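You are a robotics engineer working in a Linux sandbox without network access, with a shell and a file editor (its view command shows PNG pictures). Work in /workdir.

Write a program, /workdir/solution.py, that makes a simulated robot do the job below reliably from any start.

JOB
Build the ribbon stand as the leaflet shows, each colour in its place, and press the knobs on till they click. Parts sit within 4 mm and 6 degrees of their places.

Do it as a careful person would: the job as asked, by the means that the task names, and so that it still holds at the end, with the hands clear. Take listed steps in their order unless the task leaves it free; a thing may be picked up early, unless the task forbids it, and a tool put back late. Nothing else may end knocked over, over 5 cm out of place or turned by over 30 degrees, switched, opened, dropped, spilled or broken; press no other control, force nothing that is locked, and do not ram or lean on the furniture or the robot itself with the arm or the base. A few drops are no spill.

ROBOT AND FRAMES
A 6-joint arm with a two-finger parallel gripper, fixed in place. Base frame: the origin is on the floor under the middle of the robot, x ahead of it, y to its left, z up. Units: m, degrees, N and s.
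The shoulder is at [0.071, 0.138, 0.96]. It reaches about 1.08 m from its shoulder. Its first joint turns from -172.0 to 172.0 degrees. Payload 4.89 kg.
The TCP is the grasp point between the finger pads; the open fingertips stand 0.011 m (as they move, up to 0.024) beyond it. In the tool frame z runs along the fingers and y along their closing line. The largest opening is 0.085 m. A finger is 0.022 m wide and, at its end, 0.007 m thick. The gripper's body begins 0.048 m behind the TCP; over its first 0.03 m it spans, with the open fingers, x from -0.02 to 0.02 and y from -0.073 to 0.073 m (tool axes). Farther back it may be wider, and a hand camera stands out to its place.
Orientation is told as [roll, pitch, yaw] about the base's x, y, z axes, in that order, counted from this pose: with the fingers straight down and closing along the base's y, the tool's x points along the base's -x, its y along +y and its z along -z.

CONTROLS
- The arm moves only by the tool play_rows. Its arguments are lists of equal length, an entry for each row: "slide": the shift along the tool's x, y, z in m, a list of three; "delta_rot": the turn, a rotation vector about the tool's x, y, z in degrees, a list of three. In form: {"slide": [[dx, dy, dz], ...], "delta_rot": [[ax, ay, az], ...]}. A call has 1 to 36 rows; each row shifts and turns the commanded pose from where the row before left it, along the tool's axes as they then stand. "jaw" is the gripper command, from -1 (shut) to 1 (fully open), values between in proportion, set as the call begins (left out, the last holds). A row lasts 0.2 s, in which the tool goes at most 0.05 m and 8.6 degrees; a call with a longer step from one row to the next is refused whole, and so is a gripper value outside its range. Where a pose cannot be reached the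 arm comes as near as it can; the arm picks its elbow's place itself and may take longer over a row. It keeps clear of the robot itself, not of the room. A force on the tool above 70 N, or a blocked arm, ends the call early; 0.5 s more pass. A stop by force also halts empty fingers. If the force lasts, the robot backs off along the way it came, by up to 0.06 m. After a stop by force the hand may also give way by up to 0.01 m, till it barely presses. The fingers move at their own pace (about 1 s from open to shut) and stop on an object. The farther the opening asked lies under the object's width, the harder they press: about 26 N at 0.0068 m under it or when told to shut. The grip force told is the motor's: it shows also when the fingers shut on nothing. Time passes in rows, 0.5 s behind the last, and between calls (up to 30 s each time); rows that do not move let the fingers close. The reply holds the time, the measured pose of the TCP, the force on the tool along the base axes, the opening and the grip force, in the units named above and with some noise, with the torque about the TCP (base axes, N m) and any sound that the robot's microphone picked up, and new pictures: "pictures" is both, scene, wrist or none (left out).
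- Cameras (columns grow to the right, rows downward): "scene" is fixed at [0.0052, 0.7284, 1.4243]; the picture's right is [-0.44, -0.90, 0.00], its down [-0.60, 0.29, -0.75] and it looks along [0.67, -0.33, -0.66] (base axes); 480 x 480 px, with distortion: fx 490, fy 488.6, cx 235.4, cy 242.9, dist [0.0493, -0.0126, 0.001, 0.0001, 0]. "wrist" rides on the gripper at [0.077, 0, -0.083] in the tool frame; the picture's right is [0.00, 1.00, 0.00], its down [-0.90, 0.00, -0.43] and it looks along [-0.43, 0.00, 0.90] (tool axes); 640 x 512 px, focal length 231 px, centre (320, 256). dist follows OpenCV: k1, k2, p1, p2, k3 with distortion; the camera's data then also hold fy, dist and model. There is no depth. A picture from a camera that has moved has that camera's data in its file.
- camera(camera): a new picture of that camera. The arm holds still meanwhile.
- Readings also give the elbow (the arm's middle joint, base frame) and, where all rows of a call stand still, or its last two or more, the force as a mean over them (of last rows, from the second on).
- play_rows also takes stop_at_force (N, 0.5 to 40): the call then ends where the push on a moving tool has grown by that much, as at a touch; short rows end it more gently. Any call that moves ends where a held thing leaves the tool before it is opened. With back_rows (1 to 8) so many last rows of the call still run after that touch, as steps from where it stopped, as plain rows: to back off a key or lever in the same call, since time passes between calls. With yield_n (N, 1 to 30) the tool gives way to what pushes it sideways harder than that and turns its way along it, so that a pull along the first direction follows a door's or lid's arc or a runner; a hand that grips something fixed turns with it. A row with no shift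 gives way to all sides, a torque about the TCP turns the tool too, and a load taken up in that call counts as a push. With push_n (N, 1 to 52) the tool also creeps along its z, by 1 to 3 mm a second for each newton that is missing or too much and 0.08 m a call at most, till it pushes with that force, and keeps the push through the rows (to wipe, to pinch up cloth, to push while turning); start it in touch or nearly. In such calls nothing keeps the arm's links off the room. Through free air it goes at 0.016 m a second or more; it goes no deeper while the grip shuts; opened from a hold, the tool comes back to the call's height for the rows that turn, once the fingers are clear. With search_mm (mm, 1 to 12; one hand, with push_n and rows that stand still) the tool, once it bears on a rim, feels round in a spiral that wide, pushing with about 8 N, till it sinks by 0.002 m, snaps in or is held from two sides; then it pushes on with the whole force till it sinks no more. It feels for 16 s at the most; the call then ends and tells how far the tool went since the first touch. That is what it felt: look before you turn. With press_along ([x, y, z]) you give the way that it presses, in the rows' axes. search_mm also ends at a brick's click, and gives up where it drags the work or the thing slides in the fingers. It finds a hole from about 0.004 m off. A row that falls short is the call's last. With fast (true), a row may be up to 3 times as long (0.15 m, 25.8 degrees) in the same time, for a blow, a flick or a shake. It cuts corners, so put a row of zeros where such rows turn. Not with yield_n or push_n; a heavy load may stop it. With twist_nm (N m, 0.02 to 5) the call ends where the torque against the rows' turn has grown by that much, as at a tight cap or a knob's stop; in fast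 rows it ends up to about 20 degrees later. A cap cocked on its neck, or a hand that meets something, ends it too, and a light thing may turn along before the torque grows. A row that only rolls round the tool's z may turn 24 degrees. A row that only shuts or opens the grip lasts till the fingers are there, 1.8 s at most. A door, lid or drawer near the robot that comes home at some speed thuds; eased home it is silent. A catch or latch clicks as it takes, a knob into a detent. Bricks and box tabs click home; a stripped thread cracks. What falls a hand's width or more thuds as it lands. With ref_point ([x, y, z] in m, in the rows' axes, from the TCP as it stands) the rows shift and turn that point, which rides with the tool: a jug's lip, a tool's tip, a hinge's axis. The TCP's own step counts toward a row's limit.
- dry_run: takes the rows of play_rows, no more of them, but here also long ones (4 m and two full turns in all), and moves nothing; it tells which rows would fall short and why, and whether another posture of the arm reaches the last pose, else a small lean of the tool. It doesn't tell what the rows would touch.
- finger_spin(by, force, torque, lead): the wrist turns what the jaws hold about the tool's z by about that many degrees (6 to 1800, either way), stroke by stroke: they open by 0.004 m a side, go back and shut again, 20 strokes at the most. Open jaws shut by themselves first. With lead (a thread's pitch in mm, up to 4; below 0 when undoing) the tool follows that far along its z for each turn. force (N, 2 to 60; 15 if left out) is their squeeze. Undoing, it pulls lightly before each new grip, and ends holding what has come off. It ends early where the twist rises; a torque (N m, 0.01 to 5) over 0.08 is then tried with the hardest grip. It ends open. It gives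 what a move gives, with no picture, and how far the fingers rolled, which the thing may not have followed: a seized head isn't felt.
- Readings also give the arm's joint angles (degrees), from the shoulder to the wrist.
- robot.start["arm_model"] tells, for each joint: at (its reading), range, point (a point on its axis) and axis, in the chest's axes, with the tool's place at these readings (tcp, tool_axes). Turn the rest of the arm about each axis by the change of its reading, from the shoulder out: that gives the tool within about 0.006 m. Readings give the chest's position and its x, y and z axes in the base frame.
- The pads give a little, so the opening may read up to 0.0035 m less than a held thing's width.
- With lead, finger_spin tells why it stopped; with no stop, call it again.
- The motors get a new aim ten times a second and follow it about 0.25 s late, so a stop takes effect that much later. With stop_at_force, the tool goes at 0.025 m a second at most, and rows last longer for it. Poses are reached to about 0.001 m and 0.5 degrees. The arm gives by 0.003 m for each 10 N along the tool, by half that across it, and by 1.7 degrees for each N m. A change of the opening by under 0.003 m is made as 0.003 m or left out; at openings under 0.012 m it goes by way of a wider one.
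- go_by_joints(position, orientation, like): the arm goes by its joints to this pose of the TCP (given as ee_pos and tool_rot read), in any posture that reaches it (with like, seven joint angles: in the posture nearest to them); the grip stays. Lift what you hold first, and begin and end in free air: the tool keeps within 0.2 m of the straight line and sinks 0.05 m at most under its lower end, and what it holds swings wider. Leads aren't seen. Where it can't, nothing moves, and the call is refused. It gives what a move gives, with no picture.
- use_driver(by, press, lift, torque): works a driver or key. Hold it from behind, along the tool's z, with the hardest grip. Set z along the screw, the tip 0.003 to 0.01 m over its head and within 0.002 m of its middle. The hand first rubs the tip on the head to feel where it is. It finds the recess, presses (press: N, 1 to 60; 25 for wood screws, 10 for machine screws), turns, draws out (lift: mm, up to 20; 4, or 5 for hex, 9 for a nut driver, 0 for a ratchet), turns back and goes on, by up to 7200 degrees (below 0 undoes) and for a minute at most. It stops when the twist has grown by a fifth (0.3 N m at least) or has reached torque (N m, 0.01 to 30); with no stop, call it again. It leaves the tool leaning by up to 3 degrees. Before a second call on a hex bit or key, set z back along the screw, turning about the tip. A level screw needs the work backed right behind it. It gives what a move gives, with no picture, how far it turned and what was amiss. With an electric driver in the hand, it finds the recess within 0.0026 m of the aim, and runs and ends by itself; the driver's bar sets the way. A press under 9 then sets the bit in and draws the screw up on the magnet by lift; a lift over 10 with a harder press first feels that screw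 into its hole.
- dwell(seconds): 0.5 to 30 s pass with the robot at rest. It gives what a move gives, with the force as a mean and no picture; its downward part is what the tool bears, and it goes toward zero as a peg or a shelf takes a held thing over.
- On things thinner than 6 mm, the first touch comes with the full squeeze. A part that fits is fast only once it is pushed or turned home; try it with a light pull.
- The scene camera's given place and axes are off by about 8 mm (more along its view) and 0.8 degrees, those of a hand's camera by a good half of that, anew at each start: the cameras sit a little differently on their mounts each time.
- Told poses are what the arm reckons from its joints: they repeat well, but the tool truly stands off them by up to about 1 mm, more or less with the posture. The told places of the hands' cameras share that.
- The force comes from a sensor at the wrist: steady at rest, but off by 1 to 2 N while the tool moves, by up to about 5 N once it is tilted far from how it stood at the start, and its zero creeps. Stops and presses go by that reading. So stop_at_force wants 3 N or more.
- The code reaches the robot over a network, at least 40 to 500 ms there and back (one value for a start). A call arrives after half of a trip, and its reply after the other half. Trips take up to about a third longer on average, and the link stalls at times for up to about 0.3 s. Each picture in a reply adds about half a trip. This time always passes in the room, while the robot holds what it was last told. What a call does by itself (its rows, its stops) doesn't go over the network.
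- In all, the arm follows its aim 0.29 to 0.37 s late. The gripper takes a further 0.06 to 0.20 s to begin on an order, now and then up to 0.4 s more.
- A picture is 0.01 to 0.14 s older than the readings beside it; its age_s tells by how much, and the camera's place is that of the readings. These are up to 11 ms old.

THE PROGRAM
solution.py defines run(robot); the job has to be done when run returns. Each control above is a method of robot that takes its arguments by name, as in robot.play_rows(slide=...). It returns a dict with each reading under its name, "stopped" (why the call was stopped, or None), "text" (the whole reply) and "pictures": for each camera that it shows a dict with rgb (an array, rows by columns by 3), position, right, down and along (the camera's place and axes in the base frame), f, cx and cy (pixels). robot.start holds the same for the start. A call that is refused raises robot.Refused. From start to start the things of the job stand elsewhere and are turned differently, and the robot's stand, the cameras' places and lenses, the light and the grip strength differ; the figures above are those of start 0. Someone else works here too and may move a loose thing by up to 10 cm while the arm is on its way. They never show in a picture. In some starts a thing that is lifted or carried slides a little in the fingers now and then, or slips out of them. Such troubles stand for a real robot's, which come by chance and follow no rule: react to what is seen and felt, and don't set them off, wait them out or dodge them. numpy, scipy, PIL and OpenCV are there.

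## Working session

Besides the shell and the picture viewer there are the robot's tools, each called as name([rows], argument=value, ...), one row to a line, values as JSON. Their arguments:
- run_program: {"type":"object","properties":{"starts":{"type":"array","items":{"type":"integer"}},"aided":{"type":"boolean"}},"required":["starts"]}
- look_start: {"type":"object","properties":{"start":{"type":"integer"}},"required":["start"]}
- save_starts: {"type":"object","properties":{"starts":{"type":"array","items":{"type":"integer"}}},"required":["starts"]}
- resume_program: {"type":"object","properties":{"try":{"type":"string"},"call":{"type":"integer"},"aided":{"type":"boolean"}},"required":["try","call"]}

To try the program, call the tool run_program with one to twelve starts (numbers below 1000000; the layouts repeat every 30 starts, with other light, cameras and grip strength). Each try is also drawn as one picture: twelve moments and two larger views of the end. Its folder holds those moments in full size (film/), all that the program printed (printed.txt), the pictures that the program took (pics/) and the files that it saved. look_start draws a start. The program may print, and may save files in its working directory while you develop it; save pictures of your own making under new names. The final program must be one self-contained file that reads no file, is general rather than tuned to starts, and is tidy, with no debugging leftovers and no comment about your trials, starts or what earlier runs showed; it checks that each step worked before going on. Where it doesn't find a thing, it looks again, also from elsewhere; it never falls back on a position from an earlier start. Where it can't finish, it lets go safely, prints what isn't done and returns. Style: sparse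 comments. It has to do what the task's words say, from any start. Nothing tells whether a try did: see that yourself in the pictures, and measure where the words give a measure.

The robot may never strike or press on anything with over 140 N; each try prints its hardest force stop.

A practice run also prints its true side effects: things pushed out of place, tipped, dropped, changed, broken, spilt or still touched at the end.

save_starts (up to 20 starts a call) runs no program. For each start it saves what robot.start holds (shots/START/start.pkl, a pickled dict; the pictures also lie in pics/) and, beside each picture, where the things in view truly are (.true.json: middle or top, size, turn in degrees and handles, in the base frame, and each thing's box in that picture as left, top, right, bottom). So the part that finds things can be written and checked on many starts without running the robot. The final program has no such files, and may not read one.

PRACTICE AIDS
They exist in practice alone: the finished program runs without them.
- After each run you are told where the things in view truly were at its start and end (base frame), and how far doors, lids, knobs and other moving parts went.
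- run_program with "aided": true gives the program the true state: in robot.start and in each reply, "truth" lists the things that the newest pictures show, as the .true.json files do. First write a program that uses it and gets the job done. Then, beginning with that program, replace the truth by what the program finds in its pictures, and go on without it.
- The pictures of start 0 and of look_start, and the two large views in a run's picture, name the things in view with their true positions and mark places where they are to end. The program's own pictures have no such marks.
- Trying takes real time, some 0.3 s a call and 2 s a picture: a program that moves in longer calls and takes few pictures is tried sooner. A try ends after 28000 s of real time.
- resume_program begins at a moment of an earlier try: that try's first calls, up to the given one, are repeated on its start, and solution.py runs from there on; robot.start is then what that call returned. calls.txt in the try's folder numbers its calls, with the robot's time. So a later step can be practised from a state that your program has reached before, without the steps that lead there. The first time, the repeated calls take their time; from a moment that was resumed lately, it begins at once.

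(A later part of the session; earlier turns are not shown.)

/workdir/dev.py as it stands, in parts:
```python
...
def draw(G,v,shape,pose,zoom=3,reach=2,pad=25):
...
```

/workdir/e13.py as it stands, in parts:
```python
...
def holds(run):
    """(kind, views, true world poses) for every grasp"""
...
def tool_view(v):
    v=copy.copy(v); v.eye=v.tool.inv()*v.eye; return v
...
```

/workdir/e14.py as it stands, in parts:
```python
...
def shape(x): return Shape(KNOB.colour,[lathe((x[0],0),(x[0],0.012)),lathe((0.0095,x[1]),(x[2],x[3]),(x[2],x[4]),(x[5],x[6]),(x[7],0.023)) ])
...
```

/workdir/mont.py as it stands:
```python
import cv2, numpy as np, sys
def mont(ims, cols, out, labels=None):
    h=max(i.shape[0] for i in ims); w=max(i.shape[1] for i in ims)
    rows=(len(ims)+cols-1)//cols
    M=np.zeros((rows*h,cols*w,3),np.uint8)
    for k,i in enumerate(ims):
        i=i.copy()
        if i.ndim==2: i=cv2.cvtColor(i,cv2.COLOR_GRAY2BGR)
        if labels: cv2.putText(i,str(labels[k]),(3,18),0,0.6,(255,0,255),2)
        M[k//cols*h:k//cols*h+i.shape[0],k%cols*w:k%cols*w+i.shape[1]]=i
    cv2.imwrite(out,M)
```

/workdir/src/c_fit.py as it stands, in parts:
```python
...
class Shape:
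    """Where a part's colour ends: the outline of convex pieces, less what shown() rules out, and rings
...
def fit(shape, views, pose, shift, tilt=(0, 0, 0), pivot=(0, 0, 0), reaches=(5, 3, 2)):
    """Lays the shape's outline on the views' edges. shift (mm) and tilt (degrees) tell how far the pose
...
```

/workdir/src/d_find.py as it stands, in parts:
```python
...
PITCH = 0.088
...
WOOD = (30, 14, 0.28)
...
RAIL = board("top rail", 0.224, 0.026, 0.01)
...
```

```bash
cd /workdir && cat src/h_build.py; cat tail.py mk.sh tr.sh ed.py
```

```text
GAP = 0.014
LEANS = (0, 6, -6, 12, -12, 18, -18, 25, -25, -32, -40, -48, -56)
STEEP_LEANS = (32, 40, 48, 56)
SIDE_LEANS = tuple(sign * lean for lean in (70, 90, 110, 125, 135, 145) for sign in (-1, 1))
ATTEMPTS = 9


def grasp_pose(kind, pose, lean, along, aside, table):
    """Where the hand takes a part across its y axis: leaning from the part's z axis, moved along the part
    and to one side of the pads. The hold is made shallower where the fingers would meet the table."""
    if kind is SPINDLE:
        contact, depth = (0, 0, 0.075 + along), 0.018
    elif kind is RAIL:
        contact, depth = (along, 0, 0.005), 0.0055
    elif kind is KNOB:
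        contact, depth = (0, 0, 0.016), 0.012
    else:
        contact, depth = (0, 0, kind.height - 0.009), 0.35 * kind.height + 0.001
    R, contact = pose.R @ hand_axes(0, lean), pose(contact)
    tip = contact + depth * R[:, 2] + aside * R[:, 0]
    floors = [(UP, table)] + [(pose.R[:, 2], pose.R[:, 2] @ pose.p)] * (kind.round and abs(lean) < 60)
    for normal, floor in floors:
        corner = tip - 0.011 * np.tanh(6 * R[:, 0] @ normal) * R[:, 0]
        lowest = tip @ normal - 0.011 * abs(R[:, 0] @ normal) - (kind.width / 2 + GAP) * abs(R[:, 1] @ normal)
        share = max(0, floor + 0.0015 - lowest) / max((contact - corner) @ normal, 1e-4)
        if share > 0.8:
            return None
        tip = tip + share * (contact - corner)
    return Pose(tip - fingertip(kind.width) * R[:, 2], R)


def release_height(seat, hold):
    """How low a part can be brought: a spool only till its spindle's tip nears the palm."""
    run = (PALM - hold.p[2]) / hold.R[2, 2]
    if seat.kind not in SPOOLS or abs(hold(run * UP)[0]) > 0.031:
        return seat.pose.p[2]
    return max(seat.pose.p[2], TIP + 0.004 - run)


class Builder:
    def __init__(self, robot):
        self.arm = Arm(robot)
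        self.bench = Bench(self.arm, robot.start["pictures"]["scene"])
        self.scout = Scout(self.bench)
        self.clicked = []
        self.failed_grasps = []
        self.gape = WIDE

    def placing(self, seat, hold, start):
        """The seat, turned about its axis as suits the hand best with this hold, or None."""
        arm, bench, kind = self.arm, self.bench, seat.kind
        below = [part for part in bench.parts if part.seat and (part.kind is RAIL or part.seat.pose.p[0] == seat.pose.p[0])]
        obstacles = bench.obstacles(below + [bench.base])
        everything = bench.obstacles()
        roll, options = arm.kinematics.solve(start)[1], []
        for spin in range(0, 360, 10 if kind.round else 180):
            turned = Pose(seat.pose.p, turn([0, 0, spin]))
            tool = bench.base.pose * turned.at_height(release_height(seat, hold)) * hold.inv()
            if arm.reaches(tool) and arm.reaches(bench.base.pose * turned.at_height(seat.mouth + 0.035) * hold.inv()):
                room = bench.room(obstacles, tool, kind.width + GAP)
                if room > 0.003 and everything.clearance(tool([CAMERA[:3]]), CAMERA[3]) > 0.003:
                    across = abs(tool.R[:, 1] @ bench.base.pose.R[:, 0])
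                    new_roll = arm.kinematics.solve(tool)[1]
                    options.append(((abs(new_roll - roll) + abs(new_roll)) / 150 - 2 * across - 200 * min(room, 0.015), turned))
        return min(options, key=lambda option: option[0])[1] if options else None

    def grasps(self, part, leans, asides, gap):
        """Free grasps as (cost, the part's pose turned to match, tool pose)."""
        arm, bench, kind = self.arm, self.bench, part.kind
        obstacles, everything = bench.obstacles([part], sunk=0.012), bench.obstacles([part])
        upright = part.pose.R[2, 2] > 0.99
        flips = (0, 180) if kind in SPOOLS and not upright else (0,)
        alongs = {SPINDLE: (0, -0.022, 0.01), RAIL: (0, -0.04, 0.04)}.get(kind, (0,)) if len(asides) > 1 else (0,)
        for flip, spin in itertools.product(flips, range(0, 360, 10 if kind.round else 180)):
            pose = kind.centred(part.pose(kind.middle), part.pose.R @ turn([flip, 0, 0]) @ turn([0, 0, spin]))
            if abs(pose.R[2, 1]) > (0.2 if kind.round else 0.6):
                continue
            for lean, along, aside in itertools.product(leans, alongs, asides):
                tool = grasp_pose(kind, pose, lean, along, aside, bench.table)
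                if tool and tool.R[2, 2] < -0.5 and arm.reaches(tool) and arm.reaches(tool.shifted(0.075 * UP)):
                    room = bench.room(obstacles, tool, kind.width + gap)
                    if room > 0.0015 and bench.room(everything, tool, kind.width) > 0.0005:
                        cost = abs(lean) / 8 + abs(arm.kinematics.solve(tool)[1]) / 100 - 400 * min(room, 0.012)
                        cost += 30 * abs(pose.R[2, 1]) + 60 * abs(along) + 300 * abs(aside) + 12 * (not upright) * tool.R[2, 2]
                        cost += 4 * sum(tool.gap(other)[0] < 0.015 and tool.gap(other)[1] < 25 for other in self.failed_grasps)
                        yield cost, pose, tool

    def plan_grasp(self, part, seat):
        """A hold from which the part can be put on its seat, else one from which it can be laid better."""
        wider = (0, -0.005, 0.005)
        for leans, asides, gap, direct in ((LEANS, (0,), GAP, True), (LEANS + STEEP_LEANS, wider, GAP / 2, True),
                                           (LEANS + STEEP_LEANS + SIDE_LEANS, wider, GAP / 2, False)):
            options = []
            for cost, pose, tool in self.grasps(part, leans, asides, gap):
                drop = release_height(seat, tool.inv() * pose) - seat.pose.p[2] if direct else 0
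                options.append((cost + 400 * max(0, drop - 0.003), pose, tool))
            tried = []
            for _, pose, tool in sorted(options, key=lambda option: option[0]):
                hold = tool.inv() * pose
                if all(hold.gap(other)[1] > 2 for other in tried):
                    if self.placing(seat, hold, tool) if direct else self.resting_place(part, hold):
                        part.pose, self.gape = pose, part.kind.width + gap
                        return hold
                    tried.append(hold)
        raise Setback(f"there is no way to take hold of the {part.kind.name}")

    def pick(self, seat):
        arm, bench, scout, kind = self.arm, self.bench, self.scout, seat.kind
        part = min(bench.loose(kind), key=lambda part: norm(part.pose.p - bench.base.pose.p) if part.pose else 9)
        if not part.pose:
            scout.search_bench(part)
        hold = self.plan_grasp(part, seat)
        bench.travel((part.pose * hold.inv()).shifted((0.075 if kind is SPINDLE else 0.06) * UP), WIDE)
        if scout.track(part, [arm.look()]) < REFUTED:
            part.pose = None
            raise Setback(f"the {kind.name} is not where it was")
        grasp = part.pose * hold.inv()
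        if arm.pose.gap(grasp)[1] > 2:
            arm.move(Pose(arm.pose.p, grasp.R))
        if arm.shift(grasp.p - arm.pose.p, opening=self.gape, stop_at_force=6, pictures="wrist"):
            if arm.pose.p[2] - grasp.p[2] > 0.003:
                self.failed_grasps.append(grasp)
                raise Setback(f"the fingers met something on the way to the {kind.name}")
        if scout.track(part, [arm.look()]) < REFUTED or (arm.pose * hold).gap(part.pose)[0] > 0.005:
            part.pose = None
            raise Setback(f"the {kind.name} is not between the fingers")
        bench.held, bench.hold = part, arm.pose.inv() * part.pose
        arm.grip(0)
        bench.check_grip()
        rise = 0.045 if kind is SPINDLE else 0.03
        if any(other.seat and norm((other.pose.p - part.pose.p)[:2]) < kind.length / 2 for other in bench.parts):
            rise = max(rise, bench.table + TIP + 0.015 - part.pose(kind.surface)[:, 2].min())
        arm.shift(rise * UP, 0.012, pictures="wrist")
        bench.check_grip()
        scout.measure_hold(arm.look())

    def resting_place(self, part, hold):
        """A tool pose that sets the held part down on free table: upright if it can be, else lying."""
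        arm, bench, kind = self.arm, self.bench, part.kind
        others, obstacles = bench.obstacles([part], sunk=1), bench.obstacles([part], sunk=0.002)
        spots = sorted(bench.table_spots, key=lambda spot: 0.15 * abs(norm(spot - arm.kinematics.foot) - 0.7)
                       - min(others.clearance(spot[None]), 0.13))
        for tilt, spot in itertools.product((90, -90) if kind is SPINDLE else (0, 90, -90)[:1 + 2 * kind.round], spots[:12]):
            tools = []
            for yaw in range(0, 360, 15):
                pose = kind.centred(spot, turn([0, 0, yaw]) @ turn([0, tilt, 0]))
                pose = pose.shifted((bench.table - pose(kind.surface)[:, 2].min()) * UP)
                tool = pose * hold.inv()
                if (tool.R[2, 2] < -0.5 and arm.reaches(tool, 2) and arm.reaches(tool.shifted(0.075 * UP))
                        and others.clearance(pose(kind.surface)) > 0.02 and bench.room(obstacles, tool, self.gape) > 0.001):
                    tools.append(tool)
            if tools:
                return min(tools, key=lambda tool: abs(arm.kinematics.solve(tool)[1]) - 3000 * bench.room(others, tool, WIDE))
        return None

    def put_down(self):
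        arm, bench = self.arm, self.bench
        part, tool = bench.held, self.resting_place(bench.held, bench.hold)
        if tool:
            bench.travel(tool.shifted(0.04 * UP))
        unloaded = arm.support
        height = (arm.pose * bench.hold)(part.kind.surface)[:, 2].min() - bench.table
        arm.shift(-(height + 0.004) * UP, 0.004, stop_at_force=4)
        arm.ease_off(unloaded)
        arm.grip(self.gape)
        bench.held = part.pose = None

    def line_up(self, seat):
        """Brings the held part above its seat; returns the seat, turned as the part is."""
        arm, bench, scout = self.arm, self.bench, self.scout
        height = seat.mouth + (0.03 if seat.kind is RAIL else 0.02)
        for _ in range(4):
            turned = self.placing(seat, bench.hold, arm.pose) if bench.hold.R[2, 2] < -0.45 else None
            if not turned:
                self.put_down()
                raise Setback(f"the {seat.kind.name} needs another grip")
            bench.travel(bench.base.pose * turned.at_height(height) * bench.hold.inv())
            view = arm.look()
            scout.measure_hold(view)
            if scout.track_base([view]) < REFUTED:
                raise Setback("the base is not where it was")
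            goal = bench.base.pose * turned.at_height(height) * bench.hold.inv()
            distance, angle = arm.pose.gap(goal)
            if distance < 0.008 and angle < 1.5:
                if seat.kind is RAIL:
                    arm.square_up(goal)
                return turned
        raise Setback(f"the {seat.kind.name} could not be lined up")

    def place(self, seat):
        arm, bench, scout, kind, part = self.arm, self.bench, self.scout, seat.kind, self.bench.held
        turned = self.line_up(seat)
        self.gape, clicks = kind.width + GAP, arm.clicks

        def way_to(height):
            return bench.base.pose(turned.at_height(height).p) - arm.pose(bench.hold.p)

        def is_down():
            bench.check_grip()
            view = arm.look()
            if scout.track_base([view]) < REFUTED:
                raise Setback("the base is not where it was")
            slack = 0.005 if kind is KNOB else 0.003
            if -way_to(low)[2] > slack:
                scout.measure_hold(view)
            return -way_to(release_height(seat, bench.hold))[2] < slack

        arm.shift(way_to(seat.mouth + 0.006), stop_at_force=6)
        bench.check_grip()
        unloaded, low = arm.support, release_height(seat, bench.hold)
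        arm.shift(way_to(low - 0.0025), 0.004, stop_at_force=6, pictures="wrist")
        for search in (4, 6, None):
            if is_down():
                break
            if not search:
                raise Setback(f"the {kind.name} did not go down")
            arm.press(10, search_mm=search)
            arm.shift(way_to(low - 0.0025) * UP, 0.004, stop_at_force=6, pictures="wrist")
        if kind is KNOB:
            arm.press(26)
            if arm.clicks > clicks:
                self.clicked.append(seat)
        arm.ease_off(unloaded)
        arm.grip(self.gape)
        bench.held = part.pose = None
        self.withdraw()
        views = [arm.look()]
        if scout.track_base(views) < REFUTED or not scout.on_seat(part, seat, views):
            raise Setback(f"the {kind.name} was not seen in its place")
        part.seat, part.pose = seat, bench.base.pose * seat.pose

    def press_knob(self, seat):
        """Presses a knob that sits on its spindle but has not clicked, with the shut fingertips."""
        arm, bench = self.arm, self.bench
        holds = [Pose((KNOB.height + 0.011 * abs(R[2, 0])) * UP - fingertip(0) * R[:, 2], R).inv()
                 for R in (hand_axes(0, lean) for lean in (0, -12, -25))]
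        for hold in holds:
            turned = self.placing(seat, hold, arm.pose)
            if turned:
                bench.travel((bench.base.pose * turned * hold.inv()).shifted(0.025 * UP), 0.0)
                arm.grip(0)
                unloaded, clicks = arm.support, arm.clicks
                if arm.shift(-0.029 * UP, 0.004, stop_at_force=5):
                    arm.press(32, rows=10)
                    arm.ease_off(unloaded)
                self.withdraw()
                if arm.clicks > clicks:
                    self.clicked.append(seat)
                    return
                break
        raise Setback("the knob did not click")

    def withdraw(self):
        """Goes straight up till the hand and what it holds are clear, or as far as the arm reaches."""
        arm, bench = self.arm, self.bench
        lowest = (arm.pose * bench.hold)(bench.held.kind.surface)[:, 2].min() if bench.held else arm.pose.p[2] - 0.04
        rise = bench.table + (0.05 if bench.held and bench.held.kind is SPINDLE else TIP + 0.025) - lowest
        while rise > 0 and not arm.reaches(arm.pose.shifted(rise * UP)):
            rise -= 0.005
        if rise > 0:
            guard = {"stop_at_force": 25} if bench.held else {}
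            arm.move(arm.pose.shifted(rise * UP), stride=0.025, pictures="wrist", **guard)
            bench.check_grip()

    def recover(self):
        if not self.bench.held and self.arm.opening < self.gape - 0.004:
            self.arm.grip(self.gape)
        self.withdraw()
        self.scout.review(self.arm.pose.p)

    def is_done(self, seat):
        return seat not in self.bench.open_seats() and (seat.kind is not KNOB or seat in self.clicked)

    def fill(self, seat):
        for attempt in range(ATTEMPTS):
            try:
                if attempt:
                    self.recover()
                if seat in self.bench.open_seats():
                    if not self.bench.held:
                        self.pick(seat)
                    self.place(seat)
                if not self.is_done(seat):
                    self.press_knob(seat)
                return
            except Setback:
                if attempt == ATTEMPTS - 1:
                    raise

    def build(self):
        self.scout.survey()
        for seat in SEATS:
            self.fill(seat)

    def stand_clear(self):
        if self.bench.held:
            self.withdraw()
            self.put_down()
        self.withdraw()
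        self.scout.overview(STATIONS[1:2])


def run(robot):
    builder = Builder(robot)
    for stage in (builder.build, builder.stand_clear):
        try:
            stage()
        except Setback as setback:
            print(f"Stopped: {setback}.")
    missing = [seat.name for seat in SEATS if not builder.is_done(seat)]
    print("Not done: " + ", ".join(missing) if missing else "The ribbon stand is built.")


# ---- development harness ----
import pickle as _pk, traceback as _tb, time as _time, sys as _sys
_run = run
_out = []
def _log(*a):
    _out.append(' '.join(str(np.round(x, 4)) if isinstance(x, (float, np.ndarray)) else str(x) for x in a))
def _ps(p):
    return None if p is None else f"{(p.p*1e3).round(1)} z{p.R[:,2].round(3)} yaw{heading(p.R[:,0]):.1f}"
class _Spy:
    def __init__(s, robot):
        s._r = robot; s.start = robot.start; s.Refused = robot.Refused; s.log = [robot.start]; s.n = 0
    def __getattr__(s, name):
        def call(**kw):
            r = getattr(s._r, name)(**kw); r2 = dict(r); r2['call'] = (name, kw); s.log.append(r2)
            known = ('t:', 'ee_pos', 'tool_rot', 'wrist_force', 'mean force', 'moment', 'gripper_w', 'finger_f', 'joint', 'elbow', 'chest', 'stops so far', 'picture')
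            extra = ' | '.join(l for l in r['text'].split('\n') if l and not l.startswith(known))
            if 'wrist' in r.get('pictures', {}):
                s.n += 1
            if name == 'camera':
                _log(f"  #{len(s.log)-1} PIC {s.n}", extra[:200])
            else:
                o = {k: (round(v, 2) if isinstance(v, float) else v) for k, v in kw.items() if k not in ('slide', 'delta_rot', 'press_along')}
                _log(f"  #{len(s.log)-1} t{r['t']} n{len(kw.get('slide', []))}", o or '', r['ee_pos'], r['tool_rot'], 'F', r.get('mean force', r['wrist_force']), 'w', r['gripper_width'], extra[:260])
            return r
        return call
_fit = fit
def fit(shape, views, pose, *a, **k):
    r = _fit(shape, views, pose, *a, **k)
    who = _sys._getframe(1).f_code.co_name
    if not who.startswith(('find_', '<', 'identify')):
        _log('    fit', who, round(r[1], 2), 'moved', ((r[0].p - pose.p) * 1e3).round(1), turn_vector(r[0].R @ pose.R.T).round(1), '->', _ps(r[0]))
    return r
def _wrap(cls, name):
    f = getattr(cls, name)
    def g(self, *a, **k):
        _log(name.upper(), *[(x.kind.name, _ps(x.pose)) if isinstance(x, Part) else x.name if isinstance(x, Kind) else _ps(x) if isinstance(x, Pose) else '' for x in a])
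        return f(self, *a, **k)
    setattr(cls, name, g)
for _c in (Builder, Scout):
    for _n in ('pick', 'place', 'identify', 'find_label', 'search', 'search_bench', 'put_down', 'recover', 'inspect', 'find_base', 'press_knob', 'nudge', 'stand_clear'):
        if _n in vars(_c): _wrap(_c, _n)
def _after(cls, name, say):
    f = getattr(cls, name)
    def g(self, *a, **k):
        r = f(self, *a, **k); _log('    ' + name, '=>', *say(self, r, *a)); return r
    setattr(cls, name, g)
_after(Scout, 'identify', lambda s, r, *a: [r, s.bench.table, s.arm.mount.error.p, 'missing', [p.kind.name for p in s.bench.parts + [s.bench.base] if not p.pose], list(s.bench.fixtures)])
_after(Scout, 'on_seat', lambda s, r, *a: [r])
_after(Scout, 'search', lambda s, r, p, *a: [r, _ps(p.pose), _tr(s.arm, p)])
_after(Scout, 'clouds', lambda s, r, *a: [[((c.mean(0) * 1e3).round().tolist(), len(c)) for c in r[:5]]])
_after(Scout, 'measure_hold', lambda s, r, *a: [_ps(s.bench.hold), _tr(s.arm, s.bench.held, s.arm.pose * s.bench.hold)])
_after(Builder, 'plan_grasp', lambda s, r, *a: [_ps(r), s.gape])
def _tr(arm, part, pose=None):
    pose = pose or part.pose
    T = [t for t in arm.reply.get('truth', []) if t['name'].replace(' ribbon', '') == part.kind.name]
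    if not pose: return [(t['centre'], t['tilt']) for t in T]
    if not T: return ''
    c = pose(part.kind.middle); t = min(T, key=lambda t: norm(t['centre'] - c))
    return f"ERR {((c - t['centre']) * 1e3).round(1)} tilt {np.degrees(np.arccos(min(1, pose.R[2, 2]))):.0f}/{t['tilt']}"
_ff = find_fallen
def find_fallen(*a):
    r = _ff(*a); _log('    find_fallen', round(r[1], 2), _ps(r[0])); return r
def _si(self, *a):
    _log('SETBACK', *a); self.args = a
Setback.__init__ = _si
def run(robot):
    np.set_printoptions(suppress=True, linewidth=200)
    spy = _Spy(robot); t0 = _time.process_time()
    try:
        _run(spy)
    except Exception:
        _log(_tb.format_exc()); print('CRASH', _tb.format_exc()[-300:])
    spy.camera(camera='wrist'); spy.camera(camera='scene')
    print([l[12:] for l in _out if l.startswith('SETBACK')][:8], 'cpu', round(_time.process_time() - t0))
    open('trace.txt', 'w').write('\n'.join(_out))
    _pk.dump(spy.log, open('log.pkl', 'wb'))
cat src/*.py tail.py $1 > solution.py; python3 -c "import solution"
sed -e "s/'pictures': 'wrist'/pic/; s/'stop_at_force'/saf/; s/stopped in row \([0-9]*\): the force on the tool changed.*/TOUCH\1/; s/; the commanded pose.*//" runs/$1/trace.txt | cut -c1-${2:-170}
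def rep(f,a,b,n=1):
    f='/workdir/src/'+f if not f.endswith('tail.py') else '/workdir/tail.py'
    s=open(f).read(); assert s.count(a)>=1,('missing',a[:60]); assert n!=1 or s.count(a)==1,('many',a[:60]); open(f,'w').write(s.replace(a,b))
def between(f,a,b,new):
    f='/workdir/src/'+f
    s=open(f).read(); i=s.index(a); j=s.index(b,i) if b else len(s); open(f,'w').write(s[:i]+new+s[j:])
```

View /workdir/start0/pics/000_scene.png

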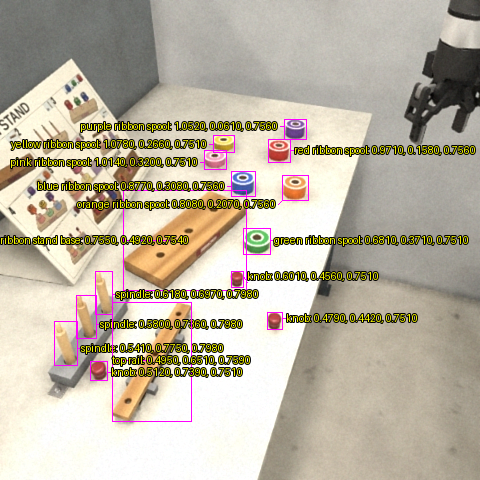

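```bash
cd /workdir && ls runs; cat holds.py; cat dev.py; cat e15.py; cat e13.py | head -60; nproc; free -g
```

```text
003_start6
004_start13
004_start15
004_start3
004_start9
005_start3
005_start6
006_start6
007_start6
008_start0
008_start15
008_start3
008_start6
009_start0
009_start15
009_start20
009_start21
009_start3
009_start9
import re,sys,glob,numpy as np
for f in sorted(glob.glob(f'runs/{sys.argv[1]}*/trace.txt')):
    prev=None; n=0; out=[]; call=''
    for l in open(f):
        if l.startswith('PICK'): prev=None; n+=1
        if l.startswith('  #'): call=l.split()[0]
        if 'search_mm' in l: out.append(f'{n}{call}:search')
        if l.startswith('SETBACK'): out.append(f'{n}{call}:!'+l[12:40].strip())
        if 'measure_hold =>' in l or 'plan_grasp =>' in l:
            a=re.findall(r'\[([^\]]*)\]',l); p=np.array(a[0].split(),float); z=np.array(a[1].split(),float)
            if prev is not None:
                d=p-prev[0]; dz=np.degrees(np.arcsin(z[0])-np.arcsin(prev[1][0])); e=np.array(a[2].split(),float) if len(a)>2 else np.zeros(3)
                if abs(d).max()>2 or abs(dz)>1.5 or abs(e).max()>2.4: out.append(f"{n}{call}:d({d[0]:.1f},{d[2]:.1f},{dz:.0f}deg) e{abs(e).max():.1f} {l.split()[-1]}")
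            prev=(p,z)
    print(f.split('/')[1],' | '.join(out[:int(sys.argv[2]) if len(sys.argv)>2 else 12]))
import pickle, cv2, numpy as np, glob, json, sys, os
from mont import mont
def load(run): return pickle.load(open(f'runs/{run}/log.pkl','rb'))
def pics(L): return [r for r in L if 'wrist' in r.get('pictures',{})]
def bgr(r): return r['pictures']['wrist']['rgb'][...,::-1].copy()
np.set_printoptions(suppress=True,linewidth=200,precision=4)
def lib(*names):
    g={}
    exec(compile(''.join(open(f).read() for f in sorted(glob.glob('src/*.py')) if not names or f[4] in names),'core','exec'),g)
    return g
def truth(r,name): return [t for t in r['truth'] if name in t['name']]
def views_of(G,P):
    rd=lambda r:G['Pose'](r['ee_pos'],G['Rotation'].from_euler('xyz',r['tool_rot'],degrees=True).as_matrix()@G['TOOL_DOWN'])
    M=G['Mount'](P[0]['pictures']['wrist'],rd(P[0]))
    return M,[G['View'](r['pictures']['wrist'],rd(r),r['gripper_width'],M) for r in P]
def show(v): return np.clip(v.rgb*200,0,255).astype(np.uint8)[...,::-1].copy()
def calibrated(G,run,n=10):
    L=load(run); idx=[i for i,r in enumerate(L) if 'wrist' in r.get('pictures',{}) and 'ee_pos' in r]
    M,V=views_of(G,[L[i] for i in idx])
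    T=G['calibrate'](M,V[1:1+n],0.74)
    for v in V: v.remount(M)
    return L,M,dict(zip(idx,V)),T
def draw(G,v,shape,pose,zoom=3,reach=2,pad=25):
    pts,pix,nor,found=shape.edges(v,pose,reach)
    pr=v.project(pose(pts))
    if not len(pr): return show(v)[:200,:200]
    lo=np.maximum(pr.min(0)-pad,0).astype(int); hi=(pr.max(0)+pad).astype(int)
    im=cv2.resize(show(v)[lo[1]:hi[1],lo[0]:hi[0]],None,fx=zoom,fy=zoom,interpolation=cv2.INTER_CUBIC)
    for a,b,n,f in zip(pr,pix,nor,found):
        ok=f and abs((a-b)@n)<1
        cv2.circle(im,tuple(np.round((a-lo+0.5)*zoom-0.5).astype(int).tolist()),1,(0,255,0) if ok else (255,0,0),-1)
        if f: cv2.circle(im,tuple(np.round((b-lo+0.5)*zoom-0.5).astype(int).tolist()),0,(0,0,255),-1)
    return im
from e13 import *
import collections,time
rng=np.random.default_rng(int(sys.argv[1])); E=collections.defaultdict(list); ims=[]
for run in sorted(glob.glob('runs/009*'))[int(sys.argv[1])::2]:
    L,V,H=holds(run[5:]); s=''
    for kind,c,hold,m,ks in H:
        if kind not in (KNOB,SPINDLE,RAIL,GREEN,ORANGE): continue
        s+=f' {kind.name[:2]}{m:.2f}:'
        for k in ks[:2]:
            v=[tool_view(V[k])]
            h,m=fit(kind.shape,v,hold,(0.15,0.5,0.15),(0.3,0.05,.2),hold.inv()([0,0,.012]),reaches=(4,2)); s+=f'{m*100:.0f},'
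            if m<.62: ims.append(draw(G,v[0],kind.shape,h,3,2,14)); g=find_hold(kind,v,hold); s+=f'[{(g.p-hold.p)[::2]*1e3}]'
            if m<.3: continue
            pads=Pose([0,0,.012]); a=rng.uniform(0,6.28); d=rng.uniform(.002,.012)
            prior=pads*Pose([d*np.cos(a),0,-abs(d*np.sin(a))],turn([0,rng.normal()*(2 if kind is KNOB else 4),0]))*pads.inv()*h
            t=time.time(); g=find_hold(kind,v,prior); E[kind.name].append([*((g.p-h.p)@h.R*1e3)[::2],turn_vector(g.R@h.R.T)[1],time.time()-t])
    print(run[9:],s)
for k,e in E.items():
    e=np.array(e); print(k,len(e),'mean',e.mean(0).round(1),'sd',e.std(0).round(1),'max',abs(e).max(0).round(1))
    if k=='spindle': print(e[:,0].round(1))
if ims: mont(ims,10,f'v/a{sys.argv[1]}.png')
from dev import *
G=lib(); globals().update(G)
KINDS={k.name:k for k in SPOOLS+[SPINDLE,RAIL,KNOB]}
def holds(run):
    """(kind, views, true world poses) for every grasp"""
    L,M,V,T=calibrated(G,run); out=[]
    for c,r in enumerate(L):
        if c and r['call'][1].get('jaw')==-1 and r['gripper_width']>0.01 and c-1 in V:
            t=min(L[c-1]['truth'],key=lambda t:norm(np.array(t['centre'])-V[c-1].tool([0,0,.02])))
            kind=KINDS[t['name'].replace(' ribbon','')]
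            if t['tilt']>3: continue
            p=Pose([*t['centre'][:2],t['foot_top_z'][0]-.74+T],turn([0,0,t['yaw'] if kind is RAIL else heading(-V[c-1].tool.R[:,0])]))
            sh=RACKED_SPINDLE if kind is SPINDLE else kind.shape
            for k in (c-2,c-1):
                if k in V: p,m=fit(sh,[V[k]],p,(5,5,.3),(0,0,2*(kind is RAIL)),reaches=(8,4,2))
            ks=[]
            for k in range(c+1,len(L)):
                if 'jaw' in L[k]['call'][1] or 'stop_at_force' in L[k]['call'][1] or L[k]['gripper_width']<kind.width-.005: break
                if k in V: ks.append(k)
            out.append((kind,c,V[c-1].tool.inv()*p,m,ks))
    return L,V,out
def tool_view(v):
    v=copy.copy(v); v.eye=v.tool.inv()*v.eye; return v
if __name__=='__main__':
  ims=[]
  for run in sorted(glob.glob('runs/009*')):
    L,V,H=holds(run[5:]); s=''
    for kind,c,hold,m,ks in H:
        s+=f' {kind.name[:2]}{m:.2f}:'
        for k in ks[:3]:
            h,m=fit(kind.shape,[tool_view(V[k])],hold,(0.15,0.5,0.2),(0.3,0.1,.2),hold.inv()([0,0,.012]),reaches=(4,2)); s+=f'{m*100:.0f},'
            if m<.55 and len(ims)<10: ims.append(draw(G,tool_view(V[k]),kind.shape,h,4,2,14))
    print(run[9:],s)
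  if ims: mont(ims,10,'v/a.png')
2
               total        used        free      shared  buff/cache   available
Mem:               3           0           3           0           0           3
Swap:              0           0           0
```

```bash
cd /workdir && python3 holds.py 009 14; sh tr.sh 009_start9 200 | awk '/PICK/{n++} n==12' | head -50
```

```text
009_start0 3#43:search | 12#131:d(1.5,-2.1,-1deg) e1.5 1/0 | 12#132:d(0.9,-2.9,9deg) e4.7 9/1 | 12#133:d(0.0,-0.1,0deg) e5.6 0/8 | 12#135:d(0.0,0.0,0deg) e5.1 0/8 | 12#136:search | 13#145:d(-7.9,4.0,15deg) e4.5 15/0 | 13#146:d(8.0,-5.6,-11deg) e2.2 10/14 | 13#147:d(-5.6,1.2,16deg) e1.1 15/4 | 13#148:d(6.7,-3.7,-10deg) e5.4 10/20 | 13#149:d(0.0,-0.1,0deg) e5.1 0/9 | 13#151:d(0.0,0.0,0deg) e5.5 0/9 | 13#152:search | 14#162:d(1.7,-3.1,5deg) e4.0 5/1
009_start15 1#18:d(-0.5,3.1,-0deg) e2.1 0/0 | 1#19:d(1.1,-2.6,-1deg) e1.2 1/0 | 1#22:search
009_start20 1#16:d(-1.8,5.1,-1deg) e5.5 1/0 | 1#18:d(4.6,-2.2,-3deg) e3.1 4/1 | 1#19:search | 1#23:!spindle was not seen in its | 2#36:!spindle was not seen in its | 12#128:d(-10.2,4.0,23deg) e6.0 23/0 | 12#129:d(10.5,-5.5,-17deg) e2.2 17/23 | 12#130:d(1.1,-2.5,5deg) e4.7 5/7 | 12#131:d(0.0,0.0,0deg) e5.0 0/12 | 12#133:d(0.0,-0.1,0deg) e5.2 0/11 | 12#134:search | 12#135:d(-7.9,1.8,17deg) e0.9 17/5 | 13#144:d(1.7,-4.5,12deg) e4.7 12/1 | 13#145:d(0.1,0.0,0deg) e5.5 0/12
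009_start21 3#42:search | 9#96:!purple spool is not where it | 15#156:d(8.6,5.7,-5deg) e0.7 5/2
009_start3 1#15:d(-1.4,1.8,5deg) e3.9 4/0 | 1#16:d(8.1,-1.5,-10deg) e1.6 10/4 | 1#17:d(-7.5,-0.3,4deg) e1.7 4/5 | 2#26:d(-0.8,1.6,4deg) e2.6 4/0 | 2#27:d(0.5,-0.6,-5deg) e1.9 5/3 | 2#32:!spindle was not seen in its | 3#39:d(-0.7,2.6,-2deg) e2.9 2/0 | 3#40:d(0.0,0.0,0deg) e3.0 0/2 | 3#42:d(3.0,0.8,-2deg) e3.5 2/3 | 10#103:!pink spool is not in the fin | 13#132:d(1.0,-2.8,7deg) e2.7 7/0 | 13#133:d(0.0,0.0,0deg) e3.2 0/7 | 13#135:d(-7.6,3.5,15deg) e2.3 15/7 | 14#143:d(1.0,-1.4,5deg) e1.3 5/0
009_start9 2#35:!spindle was not seen in its | 13#138:d(0.3,-2.3,-2deg) e1.3 2/0
PICK 
    plan_grasp => [ 0.  0. 28.] z[ 0.  0. -1.] yaw180.0 0.038
  #124 t418.6 n10 {pic, 'jaw': 1.0} [0.518, 0.3809, 0.8272] [-0.1, 0.0, 30.0] F [0.87, 0.5, -0.21] w 0.085 
    fit track 0.81 moved [ 0.4 -0.1 -0. ] [0. 0. 0.] -> [517.4 381.  739.6] z[0. 0. 1.] yaw30.0
  #125 t422.2 n14 {saf: 6, pic, 'jaw': -0.11} [0.5172, 0.3812, 0.7676] [-0.1, 0.0, 30.0] F [0.45, 0.99, -0.37] w 0.0382 
    fit track 0.82 moved [-0.2  0.2  0.1] [0. 0. 0.] -> [517.2 381.2 739.7] z[0. 0. 1.] yaw30.0
  #126 t424.2 n4 {'jaw': -1.0} [0.5172, 0.3812, 0.7676] [-0.1, 0.0, 30.0] F [0.36, 0.96, -0.43] w 0.0238 
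  #127 t426.0 n5 {pic} [0.5175, 0.3807, 0.7973] [-0.1, 0.0, 30.0] F [-0.11, 0.56, -1.03] w 0.0238 
    fit measure_hold 0.76 moved [-0.1 -0.4 -0.2] [ 0. -0. -0.] -> [-0.1 -0.3 27.7] z[ 0.    -0.001 -1.   ] yaw180.0
    fit measure_hold 0.85 moved [ 1.  -0.4 -1.5] [0.  1.1 0. ] -> [ 1.  -0.3 26.3] z[-0.019 -0.001 -1.   ] yaw-180.0
    measure_hold => [ 1.  -0.3 26.3] z[-0.019 -0.001 -1.   ] yaw-180.0 ERR [-1.  -1.   0.5] tilt 1/0
PLACE 
  #128 t431.0 n20 {pic} [0.4514, 0.4665, 0.9059] [0.2, -1.3, -18.5] F [0.03, 0.81, -0.93] w 0.0238 
    fit measure_hold 0.75 moved [ 0. -0.  0.] [-0.  0.  0.] -> [ 1.  -0.3 26.3] z[-0.019 -0.001 -1.   ] yaw-180.0
    fit measure_hold 0.74 moved [ 0.1 -0.  -0.1] [-0.  -0.1  0. ] -> [ 1.1 -0.3 26.2] z[-0.017 -0.001 -1.   ] yaw-180.0
    measure_hold => [ 1.  -0.3 26.3] z[-0.019 -0.001 -1.   ] yaw-180.0 ERR [-1.1  0.4  1.1] tilt 0/1
    fit track 0.87 moved [ 0. -0. -0.] [0. 0. 0.] -> [507.2 534.9 739.6] z[0. 0. 1.] yaw51.4
  #129 t432.8 n5 {saf: 6} [0.4534, 0.466, 0.8919] [0.2, -1.3, -18.4] F [0.58, 1.03, -0.51] w 0.0238 
  #130 t434.8 n7 {saf: 6, pic} [0.4524, 0.4665, 0.8792] [0.2, -1.2, -18.5] F [-0.6, 0.8, 0.6] w 0.0238 TOUCH6
    fit track 0.86 moved [ 0.  -0.2 -0. ] [0. 0. 0.] -> [507.2 534.7 739.6] z[0. 0. 1.] yaw51.4
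  #131 t436.8 n6 {'push_n': 26} [0.453, 0.4672, 0.8735] [0.4, -1.4, -18.4] F [-0.36, 0.8, 16.8] w 0.0238 heard: snap
  #132 t438.1 n3  [0.4529, 0.4664, 0.8738] [0.5, -1.4, -18.4] F [-0.19, 1.15, 9.12] w 0.0238 
  #133 t440.3 n4 {'jaw': -0.11} [0.4528, 0.4664, 0.874] [0.5, -1.4, -18.5] F [0.36, 0.9, -0.08] w 0.0378 
  #134 t442.1 n5 {pic} [0.4529, 0.4665, 0.9199] [0.5, -1.4, -18.5] F [0.11, 0.58, -0.94] w 0.0378 
    fit track 0.85 moved [ 0.4 -0.3 -0. ] [ 0.   0.  -0.1] -> [507.5 534.4 739.6] z[0. 0. 1.] yaw51.3
    fit on_seat 0.82 moved [0.2 0.2 0.2] [0. 0. 0.] -> [452.7 466.  849.8] z[0. 0. 1.] yaw51.3
    on_seat => True
```

```bash
cd /workdir && grep -h -B3 "on_seat =>" runs/009*/trace.txt | grep "fit on_seat" | awk '{print $3}' | tr '\n' ' '; echo; grep -h -B8 "spindle was not seen" runs/009*/trace.txt | cut -c1-190 | grep -v "^--" | head -40
```

```text
0.71 0.77 0.7 0.97 0.97 0.97 0.95 0.97 0.93 0.83 0.81 0.82 0.79 0.04 0.02 0.66 0.6 0.86 0.97 0.97 0.97 0.97 0.73 0.94 0.94 0.85 0.86 0.89 0.86 0.52 0.81 0.16 0.14 0.5 0.8 0.19 0.84 0.92 0.97 0.97 0.97 0.89 0.9 0.85 0.83 0.71 0.8 0.93 0.77 0.82 0.79 0.97 0.97 0.97 0.91 0.85 0.02 0.94 0.97 0.84 0.84 0.79 0.79 0.82 0.47 0.75 0.07 0.82 0.97 0.97 0.97 0.91 0.8 0.9 0.01 0.92 0.86 0.71 0.77 0.82 0.58 0.54 0.87 0.09 0.61 0.97 0.95 0.97 0.89 0.76 0.88 0.9 0.9 0.82 0.86 0.84 
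  #20 t93.4 n3 {'stop_at_force': 6, 'pictures': 'wrist'} [0.4461, 0.4512, 0.8239] [-1.1, -0.1, 72.9] F [9.0, -1.13, 2.74] w 0.0156 
    fit track 0.94 moved [-1.1 -0.8 -0.1] [0.  0.  0.2] -> [535.8 456.6 739.8] z[0. 0. 1.] yaw3.6
  #21 t95.0 n3  [0.4455, 0.4513, 0.8242] [-1.0, -0.1, 72.9] F [8.96, -1.07, 1.03] w 0.0156 
  #22 t98.0 n4 {'jaw': -0.29} [0.4457, 0.4511, 0.8242] [-1.1, -0.1, 72.9] F [0.42, 0.03, -0.66] w 0.0296 
  #23 t100.5 n8 {'pictures': 'wrist'} [0.4442, 0.4518, 0.9233] [0.1, 0.0, 73.2] F [-0.3, -0.18, -1.15] w 0.0296 
    fit track 0.97 moved [-0.9  0.3 -0. ] [0. 0. 0.] -> [534.8 456.9 739.9] z[0. 0. 1.] yaw3.7
    fit on_seat 0.52 moved [ 0.6  0.2 -0.1] [ 0.  -0.1 -0. ] -> [447.6 451.5 743.9] z[-0.001 -0.001  1.   ] yaw3.7
    on_seat => False
SETBACK the spindle was not seen in its place
  #33 t142.8 n6 {'stop_at_force': 6} [0.5343, 0.456, 0.8556] [0.2, 0.1, 73.6] F [-0.31, 0.23, -0.52] w 0.016 
  #34 t145.6 n11 {'stop_at_force': 6, 'pictures': 'wrist'} [0.5351, 0.4559, 0.8252] [0.2, 0.1, 73.6] F [-0.4, -0.82, 4.78] w 0.016 stopped in row 11: the force on the tool changed by as much
    fit track 0.96 moved [ 0.1 -0.  -0.1] [0.  0.  0.1] -> [535.3 456.6 739.8] z[0. 0. 1.] yaw3.7
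  #35 t147.8 n4 {'jaw': -0.29} [0.5351, 0.4559, 0.8252] [0.2, 0.1, 73.6] F [-0.1, -0.21, -0.16] w 0.0296 
  #36 t150.3 n8 {'pictures': 'wrist'} [0.5349, 0.4558, 0.9247] [0.2, 0.1, 73.6] F [-0.46, -0.08, -0.96] w 0.0296 
    fit track 0.97 moved [-0.2 -0.4 -0. ] [ 0.   0.  -0.1] -> [535.1 456.3 739.9] z[0. 0. 1.] yaw3.6
    fit on_seat 0.5 moved [ 0.3  0.1 -0.1] [-0.1 -0.2 -0. ] -> [535.4 456.3 743.8] z[-0.004  0.002  1.   ] yaw3.6
    on_seat => False
SETBACK the spindle was not seen in its place
  #29 t97.7 n5 {'stop_at_force': 6} [0.6795, 0.1807, 0.8565] [0.1, -0.8, 3.9] F [0.24, -0.1, 0.45] w 0.0161 
  #30 t100.5 n11 {'stop_at_force': 6, 'pictures': 'wrist'} [0.6806, 0.1806, 0.8245] [0.1, -0.8, 3.9] F [-0.38, -0.23, 3.57] w 0.0161 stopped in row 11: the force on the tool changed by as mu
    fit track 0.97 moved [ 0.  -0.2 -0.1] [0. 0. 0.] -> [681.4 180.9 739.5] z[0. 0. 1.] yaw-86.0
  #31 t102.4 n4 {'jaw': -0.29} [0.6807, 0.1806, 0.8245] [0.1, -0.8, 3.9] F [0.23, -0.21, 0.57] w 0.0296 
  #32 t104.7 n8 {'pictures': 'wrist'} [0.68, 0.1807, 0.925] [0.1, -0.8, 3.9] F [0.18, 0.03, 0.08] w 0.0296 
    fit track 0.95 moved [-0.   0.  -0.1] [ 0.   0.  -0.1] -> [681.4 180.9 739.6] z[0. 0. 1.] yaw-86.1
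    fit on_seat 0.47 moved [-0.  -0.6  0. ] [-0.3  0.   0. ] -> [681.3 180.3 743.6] z[0.    0.005 1.   ] yaw-86.1
    on_seat => False
SETBACK the spindle was not seen in its place
  #32 t121.0 n5 {'stop_at_force': 6} [0.5074, 0.5342, 0.8553] [-0.2, -0.3, 121.0] F [0.05, 0.42, -0.54] w 0.016 
  #33 t123.7 n11 {'stop_at_force': 6, 'pictures': 'wrist'} [0.5071, 0.5346, 0.8253] [-0.2, -0.3, 121.0] F [-0.38, -0.02, 3.09] w 0.016 stopped in row 11: the force on the tool changed by as 
    fit track 0.96 moved [-0.1 -0.1 -0. ] [0.  0.  0.1] -> [506.9 534.8 739.6] z[0. 0. 1.] yaw51.4
  #34 t125.7 n4 {'jaw': -0.29} [0.5071, 0.5346, 0.8253] [-0.2, -0.3, 121.0] F [0.23, 0.31, 0.19] w 0.0296 
  #35 t128.1 n8 {'pictures': 'wrist'} [0.5074, 0.5344, 0.9246] [-0.2, -0.3, 121.0] F [-0.24, 0.11, -0.13] w 0.0296 
    fit track 0.98 moved [ 0.1 -0.  -0. ] [ 0.   0.  -0.1] -> [507.1 534.8 739.6] z[0. 0. 1.] yaw51.3
    fit on_seat 0.54 moved [-0.1  0.3  0. ] [-0.1 -0.   0. ] -> [507.  535.1 743.7] z[-0.001  0.002  1.   ] yaw51.3
    on_seat => False
SETBACK the spindle was not seen in its place
```

```bash
cd /workdir && cat > e16.py <<'E'
from e13 import *
ims=[]
for run in ['009_start9','009_start0','009_start21']:
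    L,V,H=holds(run)
    for kind,c,hold,m,ks in H:
        if kind is not RAIL: continue
        for k in ks[:2]:
            v=tool_view(V[k]); s=''
            for r in (.004,.0045,.005,.0055,.006,.0065):
                sh=Shape(WOOD,rings=[(np.array([x,0,.01]),r,-1) for x in (-PITCH,0,PITCH)])
                h,m=fit(sh,[v],hold,(1,1,.2),(0,0,.5),reaches=(3,2)); s+=f' {r}:{m:.2f}'
            print(run,k,s,(h.p-hold.p)*1e3)
        sh=Shape(WOOD,kind.shape.pieces,[(np.array([x,0,.01]),.005,-1) for x in (-PITCH,0,PITCH)],kind.shape.shown)
        ims.append(draw(G,v,sh,hold,2,2,30))
mont(ims,3,'v/a.png')
E
OMP_NUM_THREADS=1 python3 e16.py
```

```text
009_start9 116  0.004:0.57 0.0045:0.46 0.005:0.48 0.0055:0.82 0.006:0.69 0.0065:0.26 [0.4607 0.4512 0.0379]
009_start9 117  0.004:0.48 0.0045:0.42 0.005:0.48 0.0055:0.88 0.006:0.71 0.0065:0.27 [0.5324 0.4099 0.0441]
009_start0 121  0.004:0.55 0.0045:0.58 0.005:0.57 0.0055:0.65 0.006:0.68 0.0065:0.33 [0.2359 0.6154 0.0038]
009_start0 122  0.004:0.56 0.0045:0.49 0.005:0.54 0.0055:0.75 0.006:0.67 0.0065:0.28 [0.4156 0.3936 0.0034]
009_start21 124  0.004:0.45 0.0045:0.64 0.005:0.71 0.0055:0.63 0.006:0.53 0.0065:0.28 [-0.1063  0.1413  0.002 ]
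009_start21 125  0.004:0.46 0.0045:0.62 0.005:0.64 0.0055:0.70 0.006:0.40 0.0065:0.28 [ 0.1864  0.5355 -0.0027]
```

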